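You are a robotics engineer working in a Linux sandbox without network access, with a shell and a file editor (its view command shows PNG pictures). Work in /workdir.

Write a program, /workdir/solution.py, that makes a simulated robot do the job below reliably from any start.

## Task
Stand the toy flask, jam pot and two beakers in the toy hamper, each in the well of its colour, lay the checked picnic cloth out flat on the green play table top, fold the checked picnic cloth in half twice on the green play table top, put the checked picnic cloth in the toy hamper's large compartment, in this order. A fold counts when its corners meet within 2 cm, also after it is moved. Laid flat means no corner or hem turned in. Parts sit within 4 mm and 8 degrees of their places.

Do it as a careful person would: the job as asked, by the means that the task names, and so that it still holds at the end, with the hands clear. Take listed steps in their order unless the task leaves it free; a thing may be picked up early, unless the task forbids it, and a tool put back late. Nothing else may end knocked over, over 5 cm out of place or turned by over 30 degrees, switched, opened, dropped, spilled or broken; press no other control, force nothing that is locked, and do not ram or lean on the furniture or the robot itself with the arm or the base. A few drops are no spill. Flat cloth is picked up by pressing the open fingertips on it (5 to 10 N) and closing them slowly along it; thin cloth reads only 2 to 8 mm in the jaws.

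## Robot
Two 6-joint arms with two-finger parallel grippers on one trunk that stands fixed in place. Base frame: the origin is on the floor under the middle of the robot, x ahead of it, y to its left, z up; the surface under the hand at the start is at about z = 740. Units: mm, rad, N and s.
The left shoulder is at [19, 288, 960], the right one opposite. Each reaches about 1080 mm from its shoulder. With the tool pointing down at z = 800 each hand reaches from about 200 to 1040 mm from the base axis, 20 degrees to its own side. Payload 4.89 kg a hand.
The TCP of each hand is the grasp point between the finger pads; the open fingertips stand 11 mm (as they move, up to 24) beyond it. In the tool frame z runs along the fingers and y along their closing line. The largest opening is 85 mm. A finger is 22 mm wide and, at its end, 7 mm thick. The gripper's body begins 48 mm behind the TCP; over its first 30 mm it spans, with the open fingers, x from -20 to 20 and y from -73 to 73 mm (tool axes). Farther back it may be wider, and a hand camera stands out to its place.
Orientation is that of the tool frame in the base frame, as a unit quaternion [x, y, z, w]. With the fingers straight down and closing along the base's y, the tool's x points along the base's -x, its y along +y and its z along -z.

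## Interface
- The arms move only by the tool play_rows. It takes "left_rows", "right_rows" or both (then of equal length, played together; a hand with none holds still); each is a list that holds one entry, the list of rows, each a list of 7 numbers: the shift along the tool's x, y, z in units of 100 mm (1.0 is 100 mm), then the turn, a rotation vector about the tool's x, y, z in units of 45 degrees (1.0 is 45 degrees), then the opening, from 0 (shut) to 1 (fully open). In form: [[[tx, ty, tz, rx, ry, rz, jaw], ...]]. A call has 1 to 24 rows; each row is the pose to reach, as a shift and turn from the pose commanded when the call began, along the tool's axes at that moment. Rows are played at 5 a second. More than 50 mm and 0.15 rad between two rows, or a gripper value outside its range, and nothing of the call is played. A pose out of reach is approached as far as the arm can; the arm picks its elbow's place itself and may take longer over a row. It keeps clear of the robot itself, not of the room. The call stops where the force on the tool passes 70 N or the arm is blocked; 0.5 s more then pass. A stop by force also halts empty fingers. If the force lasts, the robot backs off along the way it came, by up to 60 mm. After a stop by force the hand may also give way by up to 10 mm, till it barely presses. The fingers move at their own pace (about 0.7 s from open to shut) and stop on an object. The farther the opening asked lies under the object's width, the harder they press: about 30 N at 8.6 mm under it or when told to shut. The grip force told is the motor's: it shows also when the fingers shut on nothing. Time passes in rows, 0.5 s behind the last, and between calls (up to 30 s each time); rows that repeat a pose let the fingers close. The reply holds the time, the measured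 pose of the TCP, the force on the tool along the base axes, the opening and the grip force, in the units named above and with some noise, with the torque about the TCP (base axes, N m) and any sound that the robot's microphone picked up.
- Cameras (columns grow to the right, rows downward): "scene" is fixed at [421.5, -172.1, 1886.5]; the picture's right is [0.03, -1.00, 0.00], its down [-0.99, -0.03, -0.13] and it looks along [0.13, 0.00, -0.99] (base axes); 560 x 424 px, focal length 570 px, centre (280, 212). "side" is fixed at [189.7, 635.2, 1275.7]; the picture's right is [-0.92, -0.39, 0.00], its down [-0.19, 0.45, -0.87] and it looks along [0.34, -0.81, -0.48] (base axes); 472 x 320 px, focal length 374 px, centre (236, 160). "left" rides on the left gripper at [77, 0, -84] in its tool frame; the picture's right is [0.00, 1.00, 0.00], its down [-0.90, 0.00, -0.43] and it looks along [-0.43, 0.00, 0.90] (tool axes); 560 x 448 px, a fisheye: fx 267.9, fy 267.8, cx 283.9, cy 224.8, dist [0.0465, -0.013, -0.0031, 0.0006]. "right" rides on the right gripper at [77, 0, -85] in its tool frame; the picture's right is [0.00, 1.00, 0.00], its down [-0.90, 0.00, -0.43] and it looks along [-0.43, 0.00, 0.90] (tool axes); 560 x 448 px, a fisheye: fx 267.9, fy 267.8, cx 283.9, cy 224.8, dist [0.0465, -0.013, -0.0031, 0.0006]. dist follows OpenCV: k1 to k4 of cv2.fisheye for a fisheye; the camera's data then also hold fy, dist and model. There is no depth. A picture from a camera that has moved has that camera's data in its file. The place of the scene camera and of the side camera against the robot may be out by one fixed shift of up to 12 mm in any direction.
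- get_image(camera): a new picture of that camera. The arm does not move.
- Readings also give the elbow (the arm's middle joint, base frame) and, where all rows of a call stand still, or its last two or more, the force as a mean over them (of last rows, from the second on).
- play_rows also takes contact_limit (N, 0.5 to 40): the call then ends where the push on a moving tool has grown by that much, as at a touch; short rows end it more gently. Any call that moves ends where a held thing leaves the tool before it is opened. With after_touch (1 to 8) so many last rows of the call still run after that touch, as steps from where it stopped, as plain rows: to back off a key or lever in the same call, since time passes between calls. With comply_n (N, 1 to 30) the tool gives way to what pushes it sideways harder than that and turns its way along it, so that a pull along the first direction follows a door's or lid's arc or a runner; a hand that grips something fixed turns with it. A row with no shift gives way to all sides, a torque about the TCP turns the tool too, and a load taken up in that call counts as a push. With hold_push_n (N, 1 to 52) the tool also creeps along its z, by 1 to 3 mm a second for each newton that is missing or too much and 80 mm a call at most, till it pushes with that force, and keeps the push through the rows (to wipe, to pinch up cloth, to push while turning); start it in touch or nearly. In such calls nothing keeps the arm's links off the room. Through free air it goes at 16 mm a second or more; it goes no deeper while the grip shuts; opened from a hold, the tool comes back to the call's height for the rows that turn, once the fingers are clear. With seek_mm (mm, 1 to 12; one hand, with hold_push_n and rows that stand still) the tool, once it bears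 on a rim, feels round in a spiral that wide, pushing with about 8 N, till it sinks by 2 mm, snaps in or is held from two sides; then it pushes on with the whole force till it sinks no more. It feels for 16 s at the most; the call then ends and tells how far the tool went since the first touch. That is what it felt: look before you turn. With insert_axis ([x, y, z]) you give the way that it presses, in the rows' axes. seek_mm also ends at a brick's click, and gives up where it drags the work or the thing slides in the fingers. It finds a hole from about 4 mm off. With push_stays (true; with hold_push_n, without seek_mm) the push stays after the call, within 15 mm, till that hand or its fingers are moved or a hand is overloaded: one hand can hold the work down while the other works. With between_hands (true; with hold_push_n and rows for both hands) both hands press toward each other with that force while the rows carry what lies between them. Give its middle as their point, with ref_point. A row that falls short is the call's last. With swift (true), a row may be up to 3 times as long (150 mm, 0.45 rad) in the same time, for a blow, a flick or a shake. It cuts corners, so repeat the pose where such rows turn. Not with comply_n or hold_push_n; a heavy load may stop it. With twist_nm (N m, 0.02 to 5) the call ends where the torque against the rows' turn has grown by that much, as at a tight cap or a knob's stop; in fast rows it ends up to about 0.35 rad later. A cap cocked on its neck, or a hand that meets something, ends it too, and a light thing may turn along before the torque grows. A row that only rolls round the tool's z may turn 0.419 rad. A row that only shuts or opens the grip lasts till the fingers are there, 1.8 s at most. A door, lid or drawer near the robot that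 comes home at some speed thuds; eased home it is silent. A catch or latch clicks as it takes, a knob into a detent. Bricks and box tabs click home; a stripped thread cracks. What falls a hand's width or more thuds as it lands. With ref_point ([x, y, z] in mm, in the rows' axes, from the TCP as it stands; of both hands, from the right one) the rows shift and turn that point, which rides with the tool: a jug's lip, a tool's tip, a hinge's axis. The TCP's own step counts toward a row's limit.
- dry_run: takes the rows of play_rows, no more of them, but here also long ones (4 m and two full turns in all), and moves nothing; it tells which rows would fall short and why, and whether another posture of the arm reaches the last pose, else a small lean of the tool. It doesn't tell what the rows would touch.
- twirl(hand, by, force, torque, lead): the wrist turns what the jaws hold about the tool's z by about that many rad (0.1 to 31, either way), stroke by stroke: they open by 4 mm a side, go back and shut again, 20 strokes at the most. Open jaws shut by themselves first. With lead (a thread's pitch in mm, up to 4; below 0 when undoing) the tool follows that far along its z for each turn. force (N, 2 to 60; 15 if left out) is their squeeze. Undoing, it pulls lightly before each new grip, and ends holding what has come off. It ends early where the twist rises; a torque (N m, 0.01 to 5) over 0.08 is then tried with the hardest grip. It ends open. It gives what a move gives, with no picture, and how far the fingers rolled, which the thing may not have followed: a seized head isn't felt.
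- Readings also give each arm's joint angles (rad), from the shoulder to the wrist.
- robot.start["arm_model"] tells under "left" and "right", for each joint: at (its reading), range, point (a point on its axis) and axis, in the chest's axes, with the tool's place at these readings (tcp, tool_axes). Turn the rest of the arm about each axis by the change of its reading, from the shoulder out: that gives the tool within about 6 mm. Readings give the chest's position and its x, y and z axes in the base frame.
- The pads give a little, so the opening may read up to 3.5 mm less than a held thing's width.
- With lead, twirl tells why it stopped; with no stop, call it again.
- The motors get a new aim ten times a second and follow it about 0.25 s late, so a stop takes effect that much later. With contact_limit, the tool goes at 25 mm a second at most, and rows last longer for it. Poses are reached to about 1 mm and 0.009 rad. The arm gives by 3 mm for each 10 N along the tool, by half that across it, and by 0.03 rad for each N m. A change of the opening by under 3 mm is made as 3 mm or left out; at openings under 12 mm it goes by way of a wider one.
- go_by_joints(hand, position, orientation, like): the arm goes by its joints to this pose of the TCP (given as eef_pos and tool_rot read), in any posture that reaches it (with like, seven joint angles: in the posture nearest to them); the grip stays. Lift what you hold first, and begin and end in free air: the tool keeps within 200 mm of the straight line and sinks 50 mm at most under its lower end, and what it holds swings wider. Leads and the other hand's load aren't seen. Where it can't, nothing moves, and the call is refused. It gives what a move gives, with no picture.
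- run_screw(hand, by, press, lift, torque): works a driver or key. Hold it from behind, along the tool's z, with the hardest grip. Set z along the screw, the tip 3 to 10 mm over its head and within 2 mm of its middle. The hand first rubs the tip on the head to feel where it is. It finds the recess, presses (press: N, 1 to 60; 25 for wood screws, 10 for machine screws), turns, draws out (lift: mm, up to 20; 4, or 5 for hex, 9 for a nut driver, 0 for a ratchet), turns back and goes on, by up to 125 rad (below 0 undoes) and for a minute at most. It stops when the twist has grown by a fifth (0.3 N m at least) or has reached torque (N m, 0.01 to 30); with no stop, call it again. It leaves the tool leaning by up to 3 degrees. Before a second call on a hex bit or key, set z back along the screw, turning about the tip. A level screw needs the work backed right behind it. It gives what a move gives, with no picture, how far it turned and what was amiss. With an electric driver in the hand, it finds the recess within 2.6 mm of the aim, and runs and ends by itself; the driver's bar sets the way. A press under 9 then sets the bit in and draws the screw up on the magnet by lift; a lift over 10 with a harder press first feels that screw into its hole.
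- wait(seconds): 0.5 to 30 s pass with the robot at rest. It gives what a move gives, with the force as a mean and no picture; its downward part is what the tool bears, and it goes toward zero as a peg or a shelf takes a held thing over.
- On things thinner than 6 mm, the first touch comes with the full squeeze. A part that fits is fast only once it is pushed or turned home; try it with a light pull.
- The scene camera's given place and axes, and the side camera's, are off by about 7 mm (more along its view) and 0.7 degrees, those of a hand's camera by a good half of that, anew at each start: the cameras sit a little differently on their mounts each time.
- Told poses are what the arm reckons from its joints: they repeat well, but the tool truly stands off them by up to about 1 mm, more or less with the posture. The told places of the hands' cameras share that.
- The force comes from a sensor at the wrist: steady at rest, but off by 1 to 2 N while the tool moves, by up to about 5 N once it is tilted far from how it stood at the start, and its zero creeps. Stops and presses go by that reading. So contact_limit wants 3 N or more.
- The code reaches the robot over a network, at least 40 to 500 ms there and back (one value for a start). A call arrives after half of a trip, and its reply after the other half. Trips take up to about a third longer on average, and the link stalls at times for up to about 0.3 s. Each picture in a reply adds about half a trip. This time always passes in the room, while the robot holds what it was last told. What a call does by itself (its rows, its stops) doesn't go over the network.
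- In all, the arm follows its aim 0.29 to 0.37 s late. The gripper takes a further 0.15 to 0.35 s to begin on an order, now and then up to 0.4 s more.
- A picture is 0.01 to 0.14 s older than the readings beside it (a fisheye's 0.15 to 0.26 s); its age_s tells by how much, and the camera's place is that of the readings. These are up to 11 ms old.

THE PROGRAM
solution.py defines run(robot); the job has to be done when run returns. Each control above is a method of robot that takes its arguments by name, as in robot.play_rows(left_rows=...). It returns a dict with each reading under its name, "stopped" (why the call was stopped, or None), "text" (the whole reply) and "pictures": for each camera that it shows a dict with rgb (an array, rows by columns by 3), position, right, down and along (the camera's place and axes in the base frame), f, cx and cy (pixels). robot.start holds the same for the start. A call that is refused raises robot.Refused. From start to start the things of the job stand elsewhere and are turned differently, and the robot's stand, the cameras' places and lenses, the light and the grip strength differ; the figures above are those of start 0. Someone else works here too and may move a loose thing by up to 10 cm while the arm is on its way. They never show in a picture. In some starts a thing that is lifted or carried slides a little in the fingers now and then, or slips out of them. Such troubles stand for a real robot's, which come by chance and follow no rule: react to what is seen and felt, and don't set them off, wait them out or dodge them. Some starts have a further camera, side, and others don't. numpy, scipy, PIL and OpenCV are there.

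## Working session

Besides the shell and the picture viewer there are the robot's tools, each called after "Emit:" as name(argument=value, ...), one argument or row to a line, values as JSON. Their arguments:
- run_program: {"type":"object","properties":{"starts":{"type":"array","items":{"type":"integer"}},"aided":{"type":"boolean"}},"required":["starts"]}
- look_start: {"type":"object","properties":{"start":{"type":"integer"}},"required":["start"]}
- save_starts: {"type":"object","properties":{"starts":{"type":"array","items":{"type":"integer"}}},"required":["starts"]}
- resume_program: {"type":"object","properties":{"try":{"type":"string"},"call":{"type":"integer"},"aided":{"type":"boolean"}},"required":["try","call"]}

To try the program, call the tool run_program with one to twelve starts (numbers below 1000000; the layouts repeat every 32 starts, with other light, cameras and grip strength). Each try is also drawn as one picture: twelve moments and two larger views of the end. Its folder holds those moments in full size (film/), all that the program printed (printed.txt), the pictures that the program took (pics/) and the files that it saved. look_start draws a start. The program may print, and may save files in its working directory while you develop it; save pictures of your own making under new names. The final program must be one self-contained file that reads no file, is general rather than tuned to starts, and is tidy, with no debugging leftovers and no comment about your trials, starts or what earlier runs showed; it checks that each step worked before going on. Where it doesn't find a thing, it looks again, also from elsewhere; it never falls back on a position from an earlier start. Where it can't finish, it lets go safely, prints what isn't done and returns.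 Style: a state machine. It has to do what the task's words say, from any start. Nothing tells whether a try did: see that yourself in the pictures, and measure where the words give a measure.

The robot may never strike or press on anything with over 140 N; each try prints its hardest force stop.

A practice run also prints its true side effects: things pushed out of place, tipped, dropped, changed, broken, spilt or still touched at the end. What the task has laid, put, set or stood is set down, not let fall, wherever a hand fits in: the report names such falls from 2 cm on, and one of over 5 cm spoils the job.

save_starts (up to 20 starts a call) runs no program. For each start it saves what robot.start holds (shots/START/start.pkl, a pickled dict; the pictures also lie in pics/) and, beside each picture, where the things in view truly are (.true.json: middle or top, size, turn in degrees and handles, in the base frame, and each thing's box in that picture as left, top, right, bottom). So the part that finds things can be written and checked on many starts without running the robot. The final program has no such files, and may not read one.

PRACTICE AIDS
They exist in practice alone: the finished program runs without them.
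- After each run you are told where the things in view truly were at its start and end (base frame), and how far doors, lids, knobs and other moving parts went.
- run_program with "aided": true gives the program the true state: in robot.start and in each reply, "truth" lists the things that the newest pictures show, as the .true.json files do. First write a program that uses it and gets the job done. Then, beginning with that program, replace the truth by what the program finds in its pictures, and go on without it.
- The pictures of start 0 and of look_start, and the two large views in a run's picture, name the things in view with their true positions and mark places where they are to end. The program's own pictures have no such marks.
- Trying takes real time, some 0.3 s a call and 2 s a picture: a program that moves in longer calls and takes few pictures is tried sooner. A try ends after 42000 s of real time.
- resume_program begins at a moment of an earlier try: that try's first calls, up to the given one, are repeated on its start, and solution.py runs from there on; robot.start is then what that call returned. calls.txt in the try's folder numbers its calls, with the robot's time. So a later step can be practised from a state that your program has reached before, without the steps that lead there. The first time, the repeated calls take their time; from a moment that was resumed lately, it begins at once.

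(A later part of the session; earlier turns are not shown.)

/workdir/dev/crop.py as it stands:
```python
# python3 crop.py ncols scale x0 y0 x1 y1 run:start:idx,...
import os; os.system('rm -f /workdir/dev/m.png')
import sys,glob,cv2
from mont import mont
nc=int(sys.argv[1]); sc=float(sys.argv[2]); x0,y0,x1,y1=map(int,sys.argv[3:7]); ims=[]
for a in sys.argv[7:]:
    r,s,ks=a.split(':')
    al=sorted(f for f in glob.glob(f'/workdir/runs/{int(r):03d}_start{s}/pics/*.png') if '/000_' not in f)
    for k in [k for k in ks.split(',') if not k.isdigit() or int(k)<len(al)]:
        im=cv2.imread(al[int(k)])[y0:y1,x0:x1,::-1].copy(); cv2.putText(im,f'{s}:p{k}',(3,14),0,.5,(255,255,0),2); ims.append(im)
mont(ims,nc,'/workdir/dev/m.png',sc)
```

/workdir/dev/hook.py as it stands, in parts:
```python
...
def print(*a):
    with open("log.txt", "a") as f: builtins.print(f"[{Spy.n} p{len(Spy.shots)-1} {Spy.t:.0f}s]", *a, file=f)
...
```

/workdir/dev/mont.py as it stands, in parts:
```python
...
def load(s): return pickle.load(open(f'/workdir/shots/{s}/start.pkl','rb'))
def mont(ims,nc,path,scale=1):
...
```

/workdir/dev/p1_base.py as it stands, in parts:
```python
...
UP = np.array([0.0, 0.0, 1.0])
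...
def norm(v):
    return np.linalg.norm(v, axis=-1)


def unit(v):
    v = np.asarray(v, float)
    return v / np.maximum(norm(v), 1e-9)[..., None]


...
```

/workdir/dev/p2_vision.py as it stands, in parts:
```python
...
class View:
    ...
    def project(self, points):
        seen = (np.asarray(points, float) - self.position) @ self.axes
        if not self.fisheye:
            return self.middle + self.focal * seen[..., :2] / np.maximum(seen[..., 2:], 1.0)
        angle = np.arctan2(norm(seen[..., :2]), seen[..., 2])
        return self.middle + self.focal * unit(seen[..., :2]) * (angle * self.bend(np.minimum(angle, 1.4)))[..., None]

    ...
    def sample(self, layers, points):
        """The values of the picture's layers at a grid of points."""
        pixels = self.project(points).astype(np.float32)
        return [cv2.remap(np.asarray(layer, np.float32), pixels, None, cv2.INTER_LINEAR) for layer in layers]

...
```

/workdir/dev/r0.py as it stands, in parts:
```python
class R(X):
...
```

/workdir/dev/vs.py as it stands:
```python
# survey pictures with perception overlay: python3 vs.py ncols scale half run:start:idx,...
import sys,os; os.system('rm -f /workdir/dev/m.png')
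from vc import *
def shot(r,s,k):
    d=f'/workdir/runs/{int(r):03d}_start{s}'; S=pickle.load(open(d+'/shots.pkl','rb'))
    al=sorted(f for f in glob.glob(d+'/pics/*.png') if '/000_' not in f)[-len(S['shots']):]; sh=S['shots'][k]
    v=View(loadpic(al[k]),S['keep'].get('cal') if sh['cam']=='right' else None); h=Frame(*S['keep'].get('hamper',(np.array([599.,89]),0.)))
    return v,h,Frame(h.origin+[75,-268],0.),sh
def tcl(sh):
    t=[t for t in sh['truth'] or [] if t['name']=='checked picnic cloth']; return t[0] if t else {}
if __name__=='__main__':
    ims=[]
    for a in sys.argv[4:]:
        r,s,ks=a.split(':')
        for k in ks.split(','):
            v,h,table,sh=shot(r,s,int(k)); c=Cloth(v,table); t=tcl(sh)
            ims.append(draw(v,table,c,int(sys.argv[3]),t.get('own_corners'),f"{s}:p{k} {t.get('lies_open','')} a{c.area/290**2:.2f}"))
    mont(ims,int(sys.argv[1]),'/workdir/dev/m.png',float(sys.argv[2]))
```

```bash
cd /workdir/dev && cat vc.py geo.py mont.py && cat > a1.py <<'E'
from vs import *
from scipy.spatial.transform import Rotation as Rr
np.set_printoptions(precision=1,suppress=True,linewidth=200)
for s in (0,1,2,3,5,8,9,10,13,16,18,22):
    d=f'/workdir/runs/007_start{s}'; S=pickle.load(open(d+'/shots.pkl','rb')); h=S['keep']['hamper']
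    th=[t for t in S['shots'][0]['truth'] if t['name']=='toy hamper'][0]
    out=[]
    L=[l for l in open(d+'/log.txt') if ' set ' in l]
    k=0
    for sh in S['shots'][3:19]:
        r=sh['read']; p=np.array(r['right_eef_pos']); R=Rr.from_quat(r['right_tool_rot']).as_matrix()
        if r['right_width']<40 and r['right_width']>25 and p[2]>830:
            t=max((t for t in sh['truth'] if t['name'] in('toy flask','toy beaker','toy jam pot')),key=lambda t:-norm(np.array(t['centre'])-p))
            out.append(f"{(R.T@(np.array(t['centre'])-p))} t{t['tilt']} z{L[k].split('[')[2].split(']')[0].split()[-1]}"); k+=1
    print(s,h[0]-th['centre'][:2],round(np.degrees(h[1]),1),th['yaw'],*out,sep=' | ')
E
python3 a1.py
```

```text
# view cloth perception: python3 vc.py ncols scale files...
import sys,glob,pickle,time,json
src=''.join(open('/workdir/dev/'+f).read() for f in ('p1_base.py','p2_vision.py','p3_toys.py','p4_cloth.py')); exec(src)
from geo import loadpic; from mont import mont
def draw(view,table,c,half=230,tc=None,tag=''):
    g=Map(Frame(c.centre,0.),(half,half),1.,742)
    im=np.clip(view.sample([view.rgb],g.points)[0],0,255).astype(np.uint8)[::-1,::-1].copy()
    px=lambda p:tuple(int(round(v)) for v in (2*half-g.cells(p))[::-1])
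    for p in c.outline[::3]: cv2.circle(im,px(p),0,(0,0,255),-1)
    for k in c.corners:
        for s,h in zip(k.sides,k.hems): cv2.line(im,px(k.point),px(k.point+30*s),(255,255,0) if h>.5 else (0,0,0),2)
        cv2.putText(im,'%d/%d/%d'%(np.degrees(k.angle),k.hems[0]*10,k.hems[1]*10),px(k.point-unit(k.sides[0]+k.sides[1])*20+[0,30]),0,.45,(0,0,160),1)
    if tc is not None:
        for i,p in enumerate(tc): cv2.circle(im,px(p),4,(255,0,255),1); cv2.putText(im,str(i),px(np.array(p[:2])+[4,-4]),0,.5,(255,0,255),2)
    cv2.putText(im,tag,(4,16),0,.55,(255,255,0),2)
    return im
if __name__=='__main__':
    ims=[]
    for f in sys.argv[3:]:
        s=int(f.split('_start')[1].split('/')[0]) if '_start' in f else int(f.split('shots/')[1].split('/')[0])
        T=json.load(open(f'/workdir/shots/{s%32}/pics/000_scene.true.json'))['things']
        table=Frame(np.array([t for t in T if 'table top' in t['name']][0]['top'][:2]),0.)
        tc=[t for t in T if t['name']=='checked picnic cloth']; tc=tc[0]['own_corners'] if tc and ('000_' in f or '001_' in f) else None
        v=View(loadpic(f)); t=time.time(); c=Cloth(v,table); print(s,int(c.area),c.whole,round(time.time()-t,2),end='; ')
        if c.area: ims.append(draw(v,table,c,170,tc,str(s)))
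    mont(ims,int(sys.argv[1]),'/workdir/dev/m.png',float(sys.argv[2]))
import numpy as np, cv2, json
def project(p, P):
    P=np.asarray(P,float); d=P-np.asarray(p['position'])
    x=d@np.asarray(p['right']);y=d@np.asarray(p['down']);z=d@np.asarray(p['along'])
    if p.get('model')=='fisheye':
        r=np.hypot(x,y);t=np.arctan2(r,z);k=p['dist']
        td=t*(1+k[0]*t**2+k[1]*t**4+k[2]*t**6+k[3]*t**8)
        s=td/np.maximum(r,1e-9)
        return np.stack([p['cx']+p['f']*x*s,p['cy']+p['fy']*y*s],-1)
    return np.stack([p['cx']+p['f']*x/z,p['cy']+p['f']*y/z],-1)
def ortho(p,c,half,z,res=1.0):
    n=int(2*half/res)
    a=(np.arange(n)-n/2+.5)*res
    X=c[0]-a[:,None]+0*a[None];Y=c[1]-a[None]+0*a[:,None]
    uv=project(p,np.stack([X,Y,X*0+z],-1)).astype(np.float32)
    return cv2.remap(p['rgb'],uv[...,0],uv[...,1],cv2.INTER_CUBIC)
def truth(s,cam='scene'):
    return json.load(open(f'/workdir/shots/{s}/pics/000_{cam}.true.json'))['things']
def loadpic(path):
    p=json.load(open(path[:-4]+'.json'));p['rgb']=cv2.imread(path)[...,::-1].copy()
    for k in ('position','right','down','along'):p[k]=np.array(p[k])
    return p
def rays(p,uv):
    uv=np.asarray(uv,float)
    x=(uv[...,0]-p['cx'])/p['f'];y=(uv[...,1]-p['cy'])/p.get('fy',p['f']);z=np.ones_like(x)
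    if p.get('model')=='fisheye':
        td=np.hypot(x,y);t=td.copy();k=p['dist']
        for _ in range(10): t=td/(1+k[0]*t**2+k[1]*t**4+k[2]*t**6+k[3]*t**8)
        s=np.sin(t)/np.maximum(td,1e-9);x,y,z=x*s,y*s,np.cos(t)
    d=x[...,None]*p['right']+y[...,None]*p['down']+z[...,None]*p['along']
    return d/np.linalg.norm(d,axis=-1,keepdims=True)
def hit(p,uv,z,ax=2):
    d=rays(p,uv);return p['position']+d*((z-p['position'][ax])/d[...,ax])[...,None]
import pickle,cv2,numpy as np,json
def load(s): return pickle.load(open(f'/workdir/shots/{s}/start.pkl','rb'))
def mont(ims,nc,path,scale=1):
    h=max(i.shape[0] for i in ims);w=max(i.shape[1] for i in ims)
    nr=(len(ims)+nc-1)//nc
    o=np.zeros((nr*h,nc*w,3),np.uint8)
    for k,i in enumerate(ims):
        if i.ndim==2:i=np.dstack([i]*3)
        o[k//nc*h:k//nc*h+i.shape[0],k%nc*w:k%nc*w+i.shape[1]]=i
    if scale!=1:o=cv2.resize(o,None,fx=scale,fy=scale,interpolation=cv2.INTER_AREA if scale<1 else cv2.INTER_CUBIC)
    cv2.imwrite(path,o[...,::-1])
if __name__=='__main__':
    for b in (0,1):
        mont([load(s)['pictures']['scene']['rgb'] for s in range(b*10,b*10+9)],3,f'/workdir/dev/sc{b}.png')
    for s in range(20):
        d=load(s)
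        print('==',s,d['left_eef_pos'],d['right_eef_pos'],d['chest position'],list(d['pictures']),d['pictures']['scene']['position'],d['pictures']['scene']['f'],d['pictures']['left']['f'])
        for t in json.load(open(f'/workdir/shots/{s}/pics/000_scene.true.json'))['things']:
            t.pop('box',None);t.pop('corners',None);print('  ',*t.values())Traceback (most recent call last):
  File "/workdir/dev/a1.py", line 11, in <module>
    r=sh['read']; p=np.array(r['right_eef_pos']); R=Rr.from_quat(r['right_tool_rot']).as_matrix()
                             ~^^^^^^^^^^^^^^^^^
KeyError: 'right_eef_pos'
```

```bash
cd /workdir/dev && python3 -c "
import pickle
S=pickle.load(open('/workdir/runs/007_start1/shots.pkl','rb'))
print(S['shots'][6]['read'], S['shots'][6]['n'])
"; cat ../runs/007_start1/pics/016_right.json; echo; head -c 1800 ../runs/007_start1/calls.txt; cat ../runs/007_start1/printed.txt | head -20
```

```text
{} 14
{"position": [655.9, -217.0, 892.6], "right": [-0.389, 0.9213, -0.0001], "down": [0.8339, 0.3521, 0.4251], "along": [0.3917, 0.1653, -0.9052], "f": 267.9, "cx": 283.9, "cy": 224.8, "fy": 267.8, "dist": [0.0465, -0.013, -0.0031, 0.0006], "model": "fisheye", "age_s": 0.169}
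1 4.9 s play_rows
2 5.3 s get_image
3 11.7 s play_rows
4 12.1 s get_image
5 14.5 s play_rows
6 15.0 s get_image
7 19.0 s play_rows
8 19.4 s get_image
9 23.7 s play_rows
10 24.1 s get_image
11 28.4 s play_rows
12 28.9 s get_image
13 32.7 s play_rows
14 33.1 s get_image
15 35.3 s play_rows
16 37.5 s play_rows
17 39.7 s play_rows
18 43.5 s play_rows
19 43.9 s get_image
20 47.7 s play_rows
21 48.1 s get_image
22 51.7 s play_rows
23 52.2 s get_image
24 54.4 s play_rows
25 55.9 s play_rows
26 74.5 s play_rows
27 77.7 s play_rows
28 79.8 s play_rows
29 80.2 s get_image
30 84.8 s play_rows
31 85.2 s get_image
32 88.7 s play_rows
33 89.1 s get_image
34 91.3 s play_rows
35 92.9 s play_rows
36 111.7 s play_rows
37 114.3 s play_rows
38 118.2 s play_rows
39 118.7 s get_image
40 124.0 s play_rows
41 124.6 s get_image
42 127.9 s play_rows
43 128.3 s get_image
44 130.6 s play_rows
45 132.2 s play_rows
46 149.9 s play_rows
47 152.4 s play_rows
48 156.4 s play_rows
49 156.9 s get_image
50 161.5 s play_rows
51 161.9 s get_image
52 168.7 s play_rows
53 177.5 s play_rows
54 178.0 s get_image
55 178.7 s get_image
56 181.4 s play_rows
57 183.8 s play_rows
58 188.4 s play_rows
59 188.9 s get_image
60 195.2 s play_rows
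61 204.3 s play_rows
62 208.9 s play_rows
63 214.9 s play_rows
64 215.3 s get_image
65 220.2 s play_rows
66 220.7 s get_image
67 223.0 s play_rows
68 225.3 s play_rows
69 228.8 s play_rows
70 229.3 s get_image
71 235.7 s play_rows
72 244.8 s play_rows
73 249.3 s play_rows
74 255.3 s play_rows
75 255.8 s get_image
76 260.8 s play_rows
77 261.2 s get_image
78 263.6 s play_rows
79 265.9 s play_rows
80 269.6 s play_rows
81 270.0 s get_image
82 274.2 s play_rows
83 274.7 s get_image
84 276.5 s play_rows
85 278.4 s play_rows
86 280.6 s play_rows
87 283.4 s play_rows
88 283.8 s get_imagCRASH
```

```bash
cd /workdir/dev && cat > ld.py <<'E'
# loaders for saved runs
from vs import *
np.set_printoptions(precision=1,suppress=True,linewidth=200,legacy="1.25")
def toolpose(s,v,cam='right'):
    st=pickle.load(open(f'/workdir/shots/{s}/start.pkl','rb')); p=st['pictures'][cam]
    ax=lambda p:np.column_stack([p[n] for n in('right','down','along')])
    R0=Rotation.from_quat(st[cam+'_tool_rot']).as_matrix(); M=R0.T@ax(p); m=R0.T@(np.array(p['position'])-st[cam+'_eef_pos'])
    R=ax(v.picture)@M.T; return v.picture['position']-R@m,R
TN=('toy flask','toy beaker','toy jam pot')
E
cat > a1.py <<'E'
from ld import *
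import re
for s in (0,1,2,3,5,8,9,10,13,16,18,22):
    d=f'/workdir/runs/007_start{s}'; out=[]
    for l in open(d+'/log.txt'):
        if ' set ' not in l: continue
        k=int(re.search(r' p(\d+) ',l)[1]); v,h,table,sh=shot(7,s,k); p,R=toolpose(s,v)
        t=max((t for t in sh['truth'] if t['name'] in TN),key=lambda t:-norm(np.array(t['centre'])-p))
        out.append(f"{(R.T@(np.array(t['centre'])-p))} t{t['tilt']} z{l.split('[')[2].split(']')[0].split()[-1]}")
    v,h,table,sh=shot(7,s,0); th=[t for t in sh['truth'] if t['name']=='toy hamper'][0]
    print(s,h[0]-th['centre'][:2],round(np.degrees(h[1]),1),*out,sep=' | ')
E
python3 a1.py
```

```text
0 | [-0.8 -0.3] | -0.1 | [-0.1 -1.2 27.6] t1 z-0.4 | [ 1.5 -1.5 26.6] t1 z-0.2 | [ 0.2 -1.1 27.9] t1 z-0.4 | [-0.2 -0.9 27.9] t1 z0.
1 | [ 0.3 -1.2] | -0.2 | [-1.5  0.9 27. ] t1 z0.1 | [ 1.2  0.9 27.6] t0 z17.7 | [-0.3  1.1 28.2] t0 z14.4 | [ 0.3  0.4 28.4] t0 z16.2
2 | [-0.3 -0.5] | 0.1 | [ 0.7 -0.1 27.6] t1 z0.1 | [-0.6 -0.5 27.1] t0 z0.1 | [ 0.3 -0.3 28.7] t0 z0.2 | [ 0.1 -0.3 27.3] t1 z-0.3
3 | [0.3 0.8] | 0.1 | [ 0.3  1.8 27.4] t1 z0.6 | [-0.6  1.3 28.2] t0 z13.1 | [ 0.3  1.6 27.9] t0 z15.6 | [ 0.5  1.7 28.9] t1 z0.3
5 | [0.6 0. ] | 0.1 | [-0.4  0.5 27.2] t0 z0.1 | [-1.1  0.7 27.2] t0 z0.3 | [-0.8  1.  27.5] t0 z-0.5 | [-1.8  1.2 27.4] t0 z-0.5
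8 | [ 1.7 -0. ] | 0.0 | [-1.4  1.5 26.5] t1 z12. | [-0.3  1.6 27.9] t1 z15.3 | [-1.1  1.4 28. ] t0 z15.5 | [ 0.1  1.5 27. ] t0 z14.2
9 | [ 0.3 -1.1] | -0.3 | [-0.2  1.  27.3] t0 z-0.2 | [-0.6  0.4 26.2] t1 z-0.5 | [-48.3  47.1  67.9] t0 z-4.2 | [ 0.   0.4 26.9] t0 z-0.6
10 | [ 0.1 -0.5] | 0.2 | [-1.  -0.4 26.9] t0 z-0.5 | [-0.7 -0.6 27.8] t1 z0.9 | [-1.6 -0.1 28.4] t0 z-0.2 | [-0.6  0.3 28.3] t1 z-0.2
13 | [ 0.9 -1.6] | -0.2 | [-0.8 -0.2 27.1] t0 z13.9 | [ 75.7 -61.4  85.7] t0 z-3.7 | [-1.7  0.3 27.7] t0 z15.1 | [-1.2 -0.4 27.9] t0 z16.
16 | [-0.8 -0.7] | 0.1 | [ 1.  -1.8 27.8] t0 z0.4 | [ 1.9 -1.5 27.3] t0 z-1.1 | [-0.  -1.5 29.1] t0 z0.5
18 | [-0.8 -0.3] | 0.0 | [ 0.6 -0.9 26.7] t0 z0. | [-0.4 -1.5 27.4] t0 z-0.2 | [ 1.7 -0.4 28.4] t1 z0.7 | [ 0.3 -0.8 28.2] t0 z-0.4
22 | [-1.2 -0.9] | -0.0 | [-0.1 -1.4 26.4] t0 z0.1 | [ 1.6 -1.1 26.7] t0 z0. | [ 0.1 -1.  22.8] t0 z-3.8 | [ 0.7 -1.3 27.3] t0 z-0.4
```

```bash
cd /workdir/dev && python3 crop.py 4 0.85 60 40 500 420 7:1:3,4,5,6,7,8,9,10,11,12,15,16
```

```text
(no output)
```

View /workdir/dev/m.png

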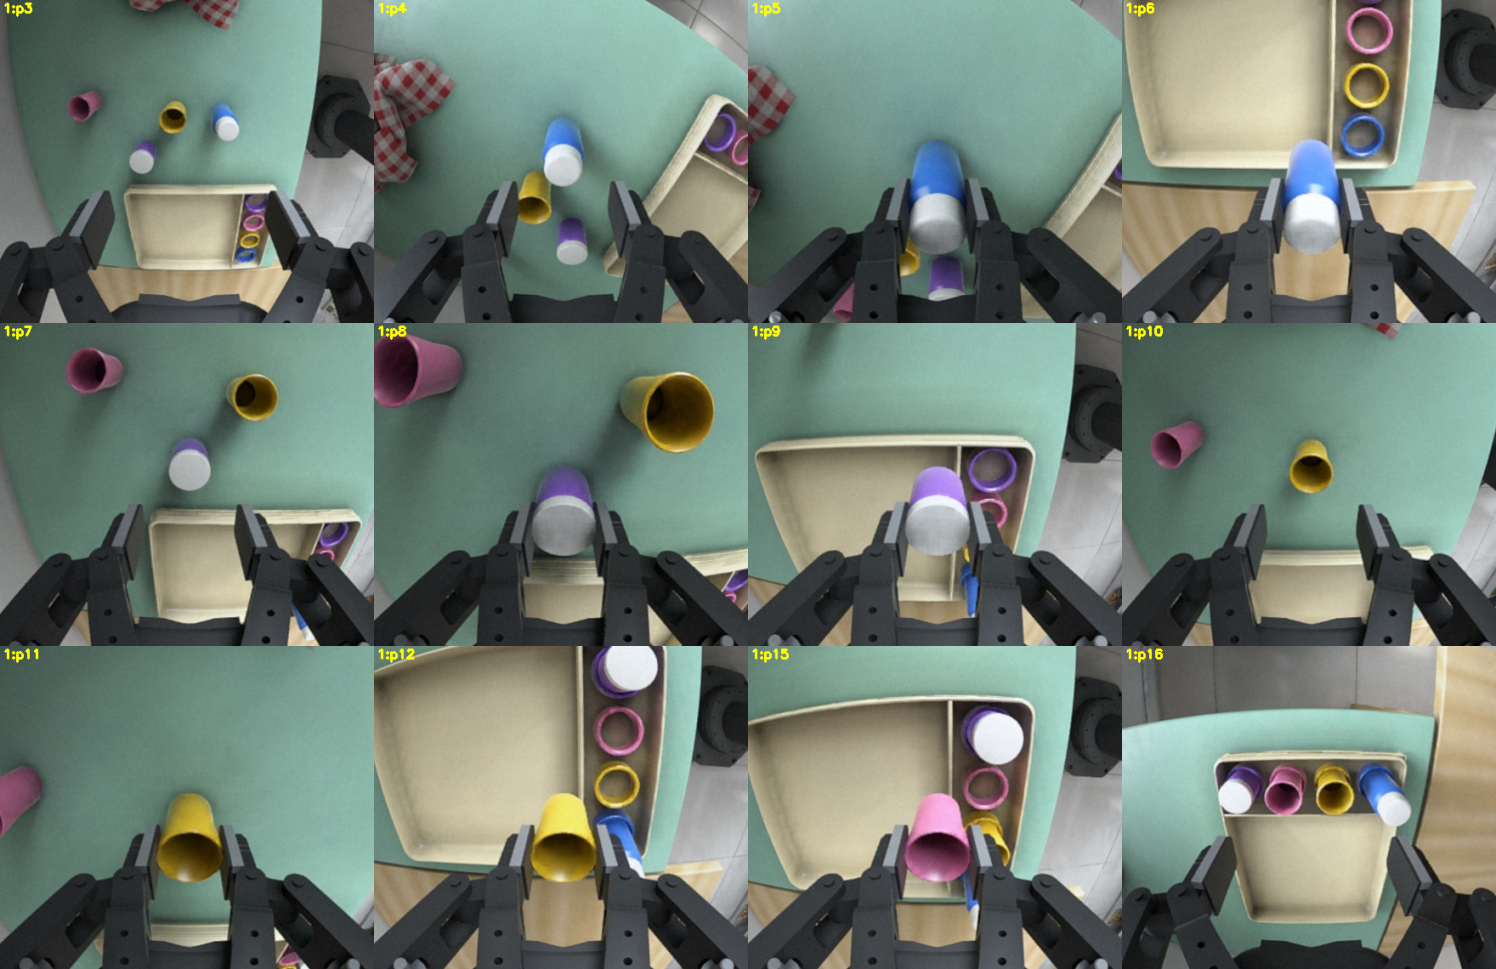

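```bash
cd /workdir/dev
cut -c1-200 ../runs/008_start0/log.txt; python3 crop.py 4 0.85 60 40 500 420 8:0:3,4,5,6,7,8,9
```

```text
[2 p0 216s] start 736,-70,8 465,-82,15 460,-357,14 736,-360,1 open 0.97 top 15
[4 p0 224s] [ 0.  -0.7  0.3] [ 1.  -0.1  1. ]
[7 p2 225s] brushed 736,-70,8 452,-74,15 453,-358,11 736,-360,1 open 0.97 top 15
[9 p2 238s]   jaws [(1.9, 29.7, 1.2, 6.7), (2.2, 8.2, 0.8, 4.7)]
[11 p4 238s] pinched 721,-71,0 467,-74,15 465,-360,11 723,-359,1 open 0.9 top 17
[14 p6 240s] lifted 716,-70,25 471,-75,14 471,-359,11 714,-360,24 open 0.87 top 53
[16 p6 244s]   jaws [(50.3, 0.1, -1.7, 1.4), (50.3, 0.0, -1.4, 1.3)]
[19 p8 246s] ironed 743,-72,1 471,-74,14 469,-359,11 744,-361,1 open 0.94 top 14
[22 p8 253s]   jaws [(85.1, 0.1, -10.3, 0.4)]
[23 p8 257s] [-0.4 -0.7  4.7]
[26 p9 260s] steered 836,-194,1 567,-111,15 476,-300,10 713,-456,1 open 0.85 top 31 area 74320
[26 p9 260s] [ 41.2 -48.8   0. ] [-25.9 -15.9 -34.6 -24.7]
[26 p9 260s] real 1863
```

View /workdir/dev/m.png

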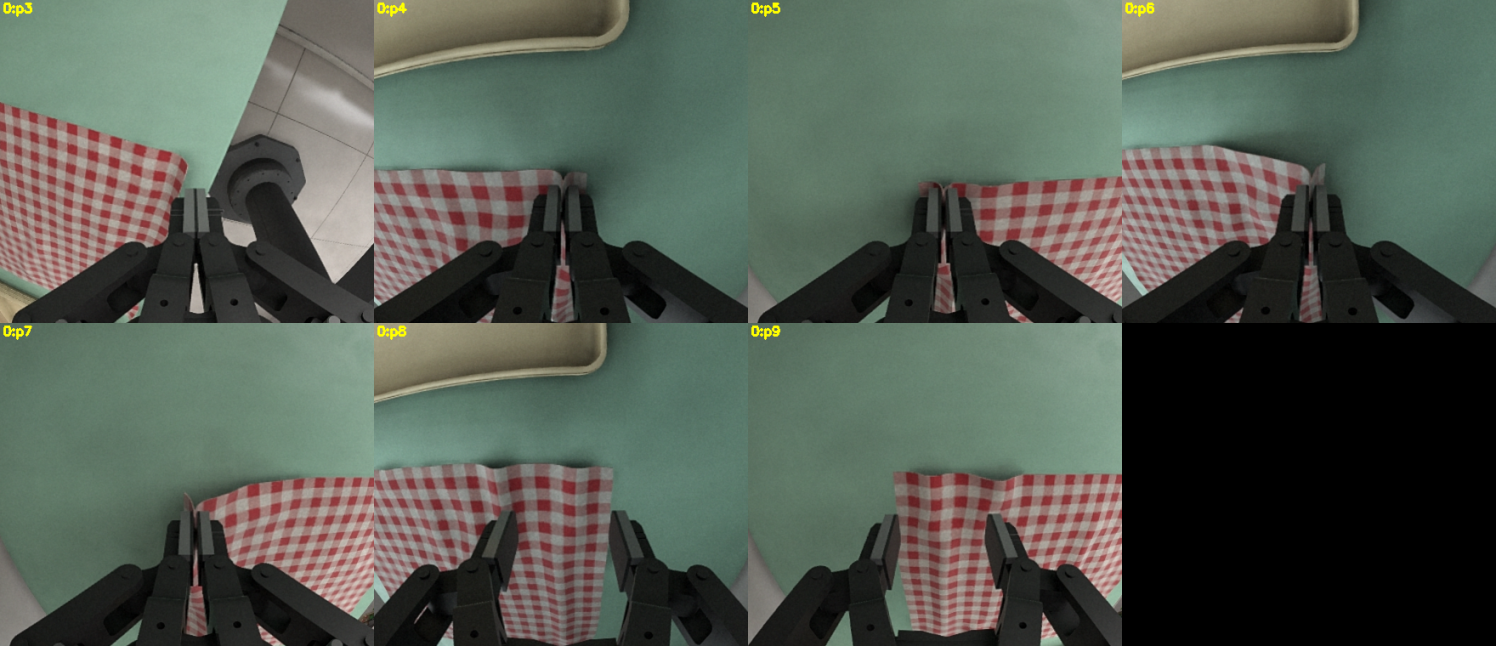

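```bash
cd /workdir/runs && for s in 3 18 1; do echo == $s; grep -n -B3 -A1 -E "leant|passed its limit" 007_start$s/log.txt | grep -v corners | cut -c1-260 | head -14; done; grep -h "!" 011_start0/log.txt | cut -c1-300; grep -l dry_run ../dev/*.py; grep -h -i "dry\|would" 002_start0/printed.txt | head -5 | cut -c1-300
```

```text
== 3
12-[50 p17 108s]  spread [ 645.8 -473.3] [ 496.8 -362. ] swing -0.9 yaw/lean [[-0.6, 0.3], [3.3, 0.0]]
13-[53 p17 124s]  pinched [(2.1, 34.7, 7.5, 7.8), (1.6, 34.4, 1.5, 3.7)]
14:[54 p17 128s]   ! ['the right forearm leant on something, up to 84 N', 'hardest press of base, trunk or arm so far: 41 N', 'stops so far: 1', 'stopped in row 12 (right hand): the arm was blocked (forearm on something outside); the commanded pose is now ']
15-[54 p17 128s] TROUBLE stopped in row 12 (right hand): the arm was blocked (forearm on something outside); the commanded pose is now the measured one
--
45-[80 p25 191s]   ! ['hardest press of base, trunk or arm so far: 41 N', 'stops so far: 1']
46-[81 p25 204s]   ! ['hardest press of base, trunk or arm so far: 41 N', 'stops so far: 1']
47-[81 p25 204s]  pinched [(1.6, 35.2, 7.5, 7.7), (2.3, 4.7, 1.5, 6.3)]
48:[82 p25 208s]   ! ['the right forearm leant on something, up to 69 N', 'hardest press of base, trunk or arm so far: 41 N', 'stops so far: 2', 'stopped in row 10 (right hand): the arm was blocked (forearm on something outside); the commanded pose is now ']
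49-[82 p25 208s] TROUBLE stopped in row 10 (right hand): the arm was blocked (forearm on something outside); the commanded pose is now the measured one
== 18
8-[48 p17 79s]  spread [ 686.4 -397.6] [ 455.  -316.1] swing -1.2 yaw/lean [[-0.3, 0.0], [3.6, 0.1]]
9-[51 p17 95s]  pinched [(2.1, 8.8, 1.2, 7.2), (1.8, 10.6, 1.8, 5.3)]
10:[52 p17 98s]   ! ['the right forearm leant on something, up to 34 N', 'stops so far: 1', 'stopped in row 12 (right hand): the arm was blocked; the commanded pose is now the measured one']
11-[52 p17 98s] TROUBLE stopped in row 12 (right hand): the arm was blocked; the commanded pose is now the measured one
--
77-[104 p31 246s]   ! ['stops so far: 1']
78-[105 p31 254s]   ! ['stops so far: 1']
79-[105 p31 254s]  pinched [(2.8, 27.6, 1.8, 6.3), (1.8, 1.0, 1.4, 7.1)]
80:[106 p31 257s]   ! ['the right forearm leant on something, up to 29 N', 'stops so far: 2', 'stopped in row 11 (right hand): the arm was blocked; the commanded pose is now the measured one']
81-[106 p31 257s] TROUBLE stopped in row 11 (right hand): the arm was blocked; the commanded pose is now the measured one
82-[107 p32 257s]  tr 667,-410,1 700,-123,1 450,-119,4 485,-328,148 open 0.73 top 148
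83-[108 p32 259s]   ! ['stops so far: 2']
84-[109 p32 260s]   ! ['stops so far: 2']
85:[110 p32 262s]   ! ['the right forearm leant on something, up to 4 N', 'stops so far: 2']
== 1
28-[81 p26 270s] S3 866,-99,26 615,-80,20 864,-85,34 808,-202,2 open 0.34 top 46 area 37925
30-[81 p26 270s]  spread [ 902.7 -155. ] [613.4 -96.8] swing -1.4 yaw/lean [[-0.2, 0.0], [-0.2, 0.0]]
31:[82 p26 274s]   ! ['stops so far: 1, the hardest at 98 N', 'stopped in row 12 (left hand): the force on the tool passed its limit at 98 N (the readings are from after the']
32:[82 p26 274s] TROUBLE stopped in row 12 (left hand): the force on the tool passed its limit at 98 N (the readings are from after the stop); the commanded pose is now the measured one
33-[83 p27 274s]  tr 866,-99,26 615,-80,20 864,-85,34 807,-202,2 open 0.34 top 46
[47 p14 332s]   ! ['stopped in row 20 (right hand): the held thing left the tool; the commanded pose is now the measured one']
```

View /workdir/runs/007_start18/film.png

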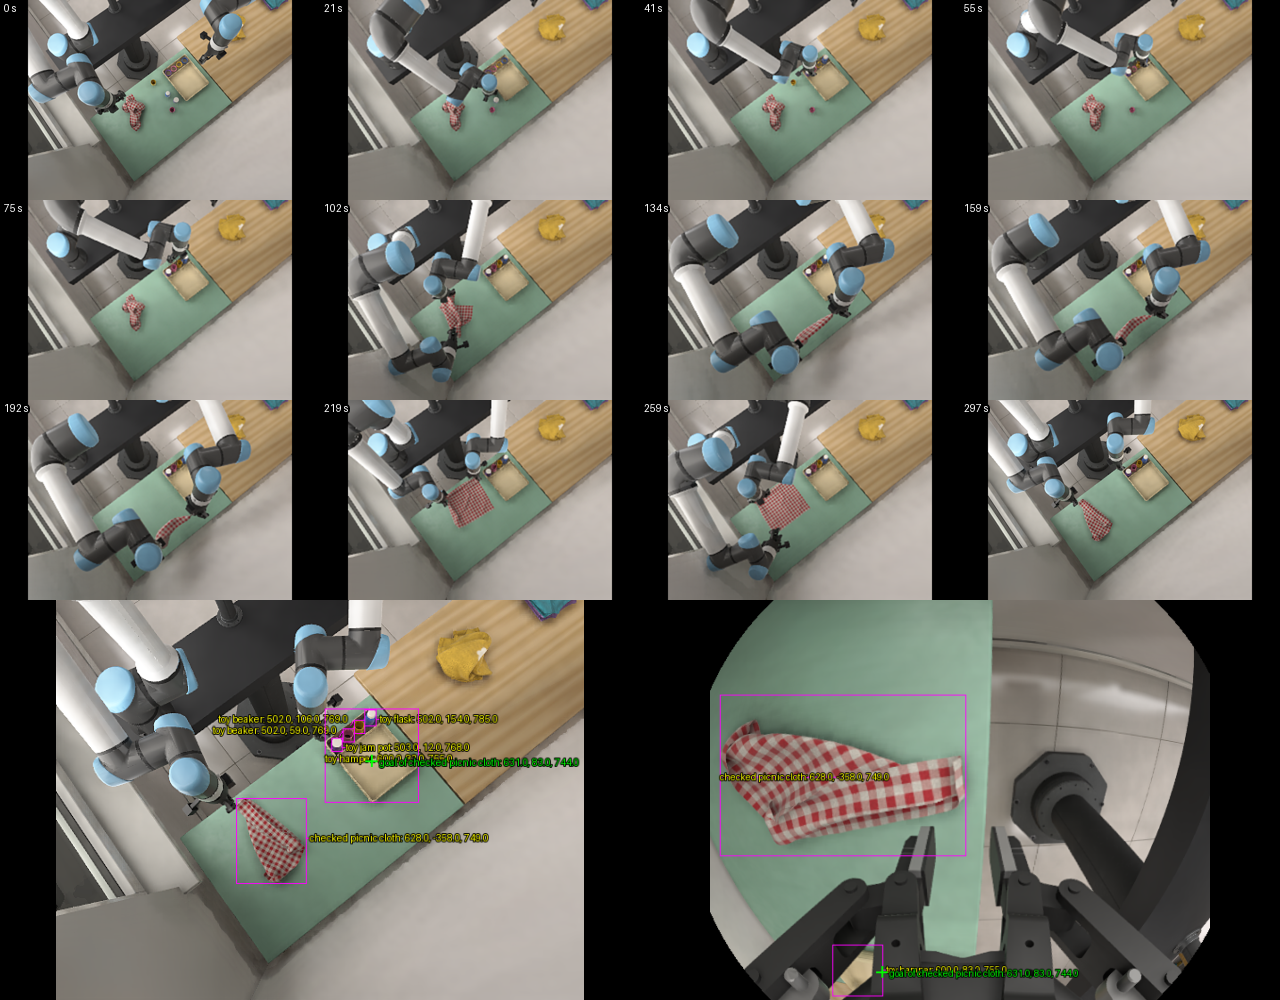

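```bash
cd /workdir/dev && python3 -c "
import pickle
st=pickle.load(open('/workdir/shots/0/start.pkl','rb'))
m=st['arm_model']['right']
print({k:(v if k!='joints' else [(j['at'],j['range'],j['point']) for j in v]) for k,v in m.items()})
"; sed -n 1,8p ../runs/007_start16/log.txt | cut -c1-220; grep -c "left the tool" ../runs/00[67]_*/log.txt | grep -v ":0"; cat > a2.py <<'E'
from ld import *
ims=[]
for s,k in ((1,4),(0,3),(2,3),(16,6),(16,9),(16,12),(5,4),(10,4),(18,5),(22,5),(1,8),(9,5)):
    v,h,table,sh=shot(7,s,k)
    for t in sh['truth']:
        if t['name'] not in TN: continue
        c=np.array(t['centre']); d=c-v.position; el=np.degrees(np.arcsin(-d[2]/norm(d))); p=v.project(c)
        if (el<48 or t['tilt']>30) and norm(d)<260 and 40<p[0]<520 and 40<p[1]<260:
            f=unit(d); r=unit(np.cross(f,UP)); u=np.cross(r,f); g=np.arange(-50,50,.5)
            im=v.sample([v.rgb],c+g[None,:,None]*r-g[:,None,None]*u)[0].astype(np.uint8); cv2.putText(im,f"{s}:{k} el{el:.0f} t{t['tilt']}",(2,12),0,.4,(255,255,0),1); ims.append(im)
mont(ims[:14],7,'m.png')
E
python3 a2.py
```

```text
{'at': [-0.13439, -0.10838, 0.0, 1.86837, 1.75964, 1.56992, -0.13422], 'range': [[-2.96706, 2.96706], [-1.65806, 1.95477], [0.0, 0.0], [0.03491, 2.86234], [-1.15192, 4.76475], [-2.96706, 2.96706], [-3.05433, 3.05433]], 'point': [[60.0, -420.0, 0.0], [78.5, -283.2, 0.0], [78.5, -283.2, 0.0], [15.4, -406.9, 422.5], [396.9, -458.5, 348.7], [414.0, -332.6, 348.7], [513.0, -345.9, 248.7]], 'axis': [[0.0, 0.0, 1.0], [0.134, 0.991, 0.0], [0.0, 0.0, 0.0], [0.134, 0.991, 0.0], [-0.134, -0.991, 0.0], [-0.991, 0.134, 0.0004], [-0.0003, 0.001, -1.0]], 'slides': [False, False, False, False, False, False, False], 'tcp': [513.0, -345.8, 106.6], 'tool_axes': [[-1.0, 0.0002, 0.0003], [0.0002, 1.0, 0.001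], [-0.0003, 0.001, -1.0]]}
[6 p2 11s] cal 12 [-1.8  0.7  1.2] [ 0.   0.2 -0.1] [649.2  82.3] 0.1 rms 0.12
[13 p5 23s]   ! ['stopped in row 6 (right hand): the held thing left the tool; the commanded pose is now the measured one']
[13 p5 23s] TROUBLE stopped in row 6 (right hand): the held thing left the tool; the commanded pose is now the measured one
[22 p8 39s] jam pot lean 0.0 33.6 20.2 set True [-0.5  0.   0.4] [0.1 0.1 1.6]
[31 p11 54s] yellow beaker lean 0.0 34.5 19.3 set True [ 0.2  0.9 -1.1] [-0.1  0.3  0.8]
[34 p12 58s] moved pink beaker [ 5. -3.  0.]
[42 p15 70s] pink beaker lean 0.0 33.9 19.9 set True [ 0.2 -0.1  0.5] [ 0.1 -0.2  1.7]
[47 p17 79s] S0 510,-315,1 488,-227,1 527,-230,1 663,-340,1 open 0.21 top 70 area 17659
../runs/007_start16/log.txt:2
../runs/007_start3/log.txt:2
```

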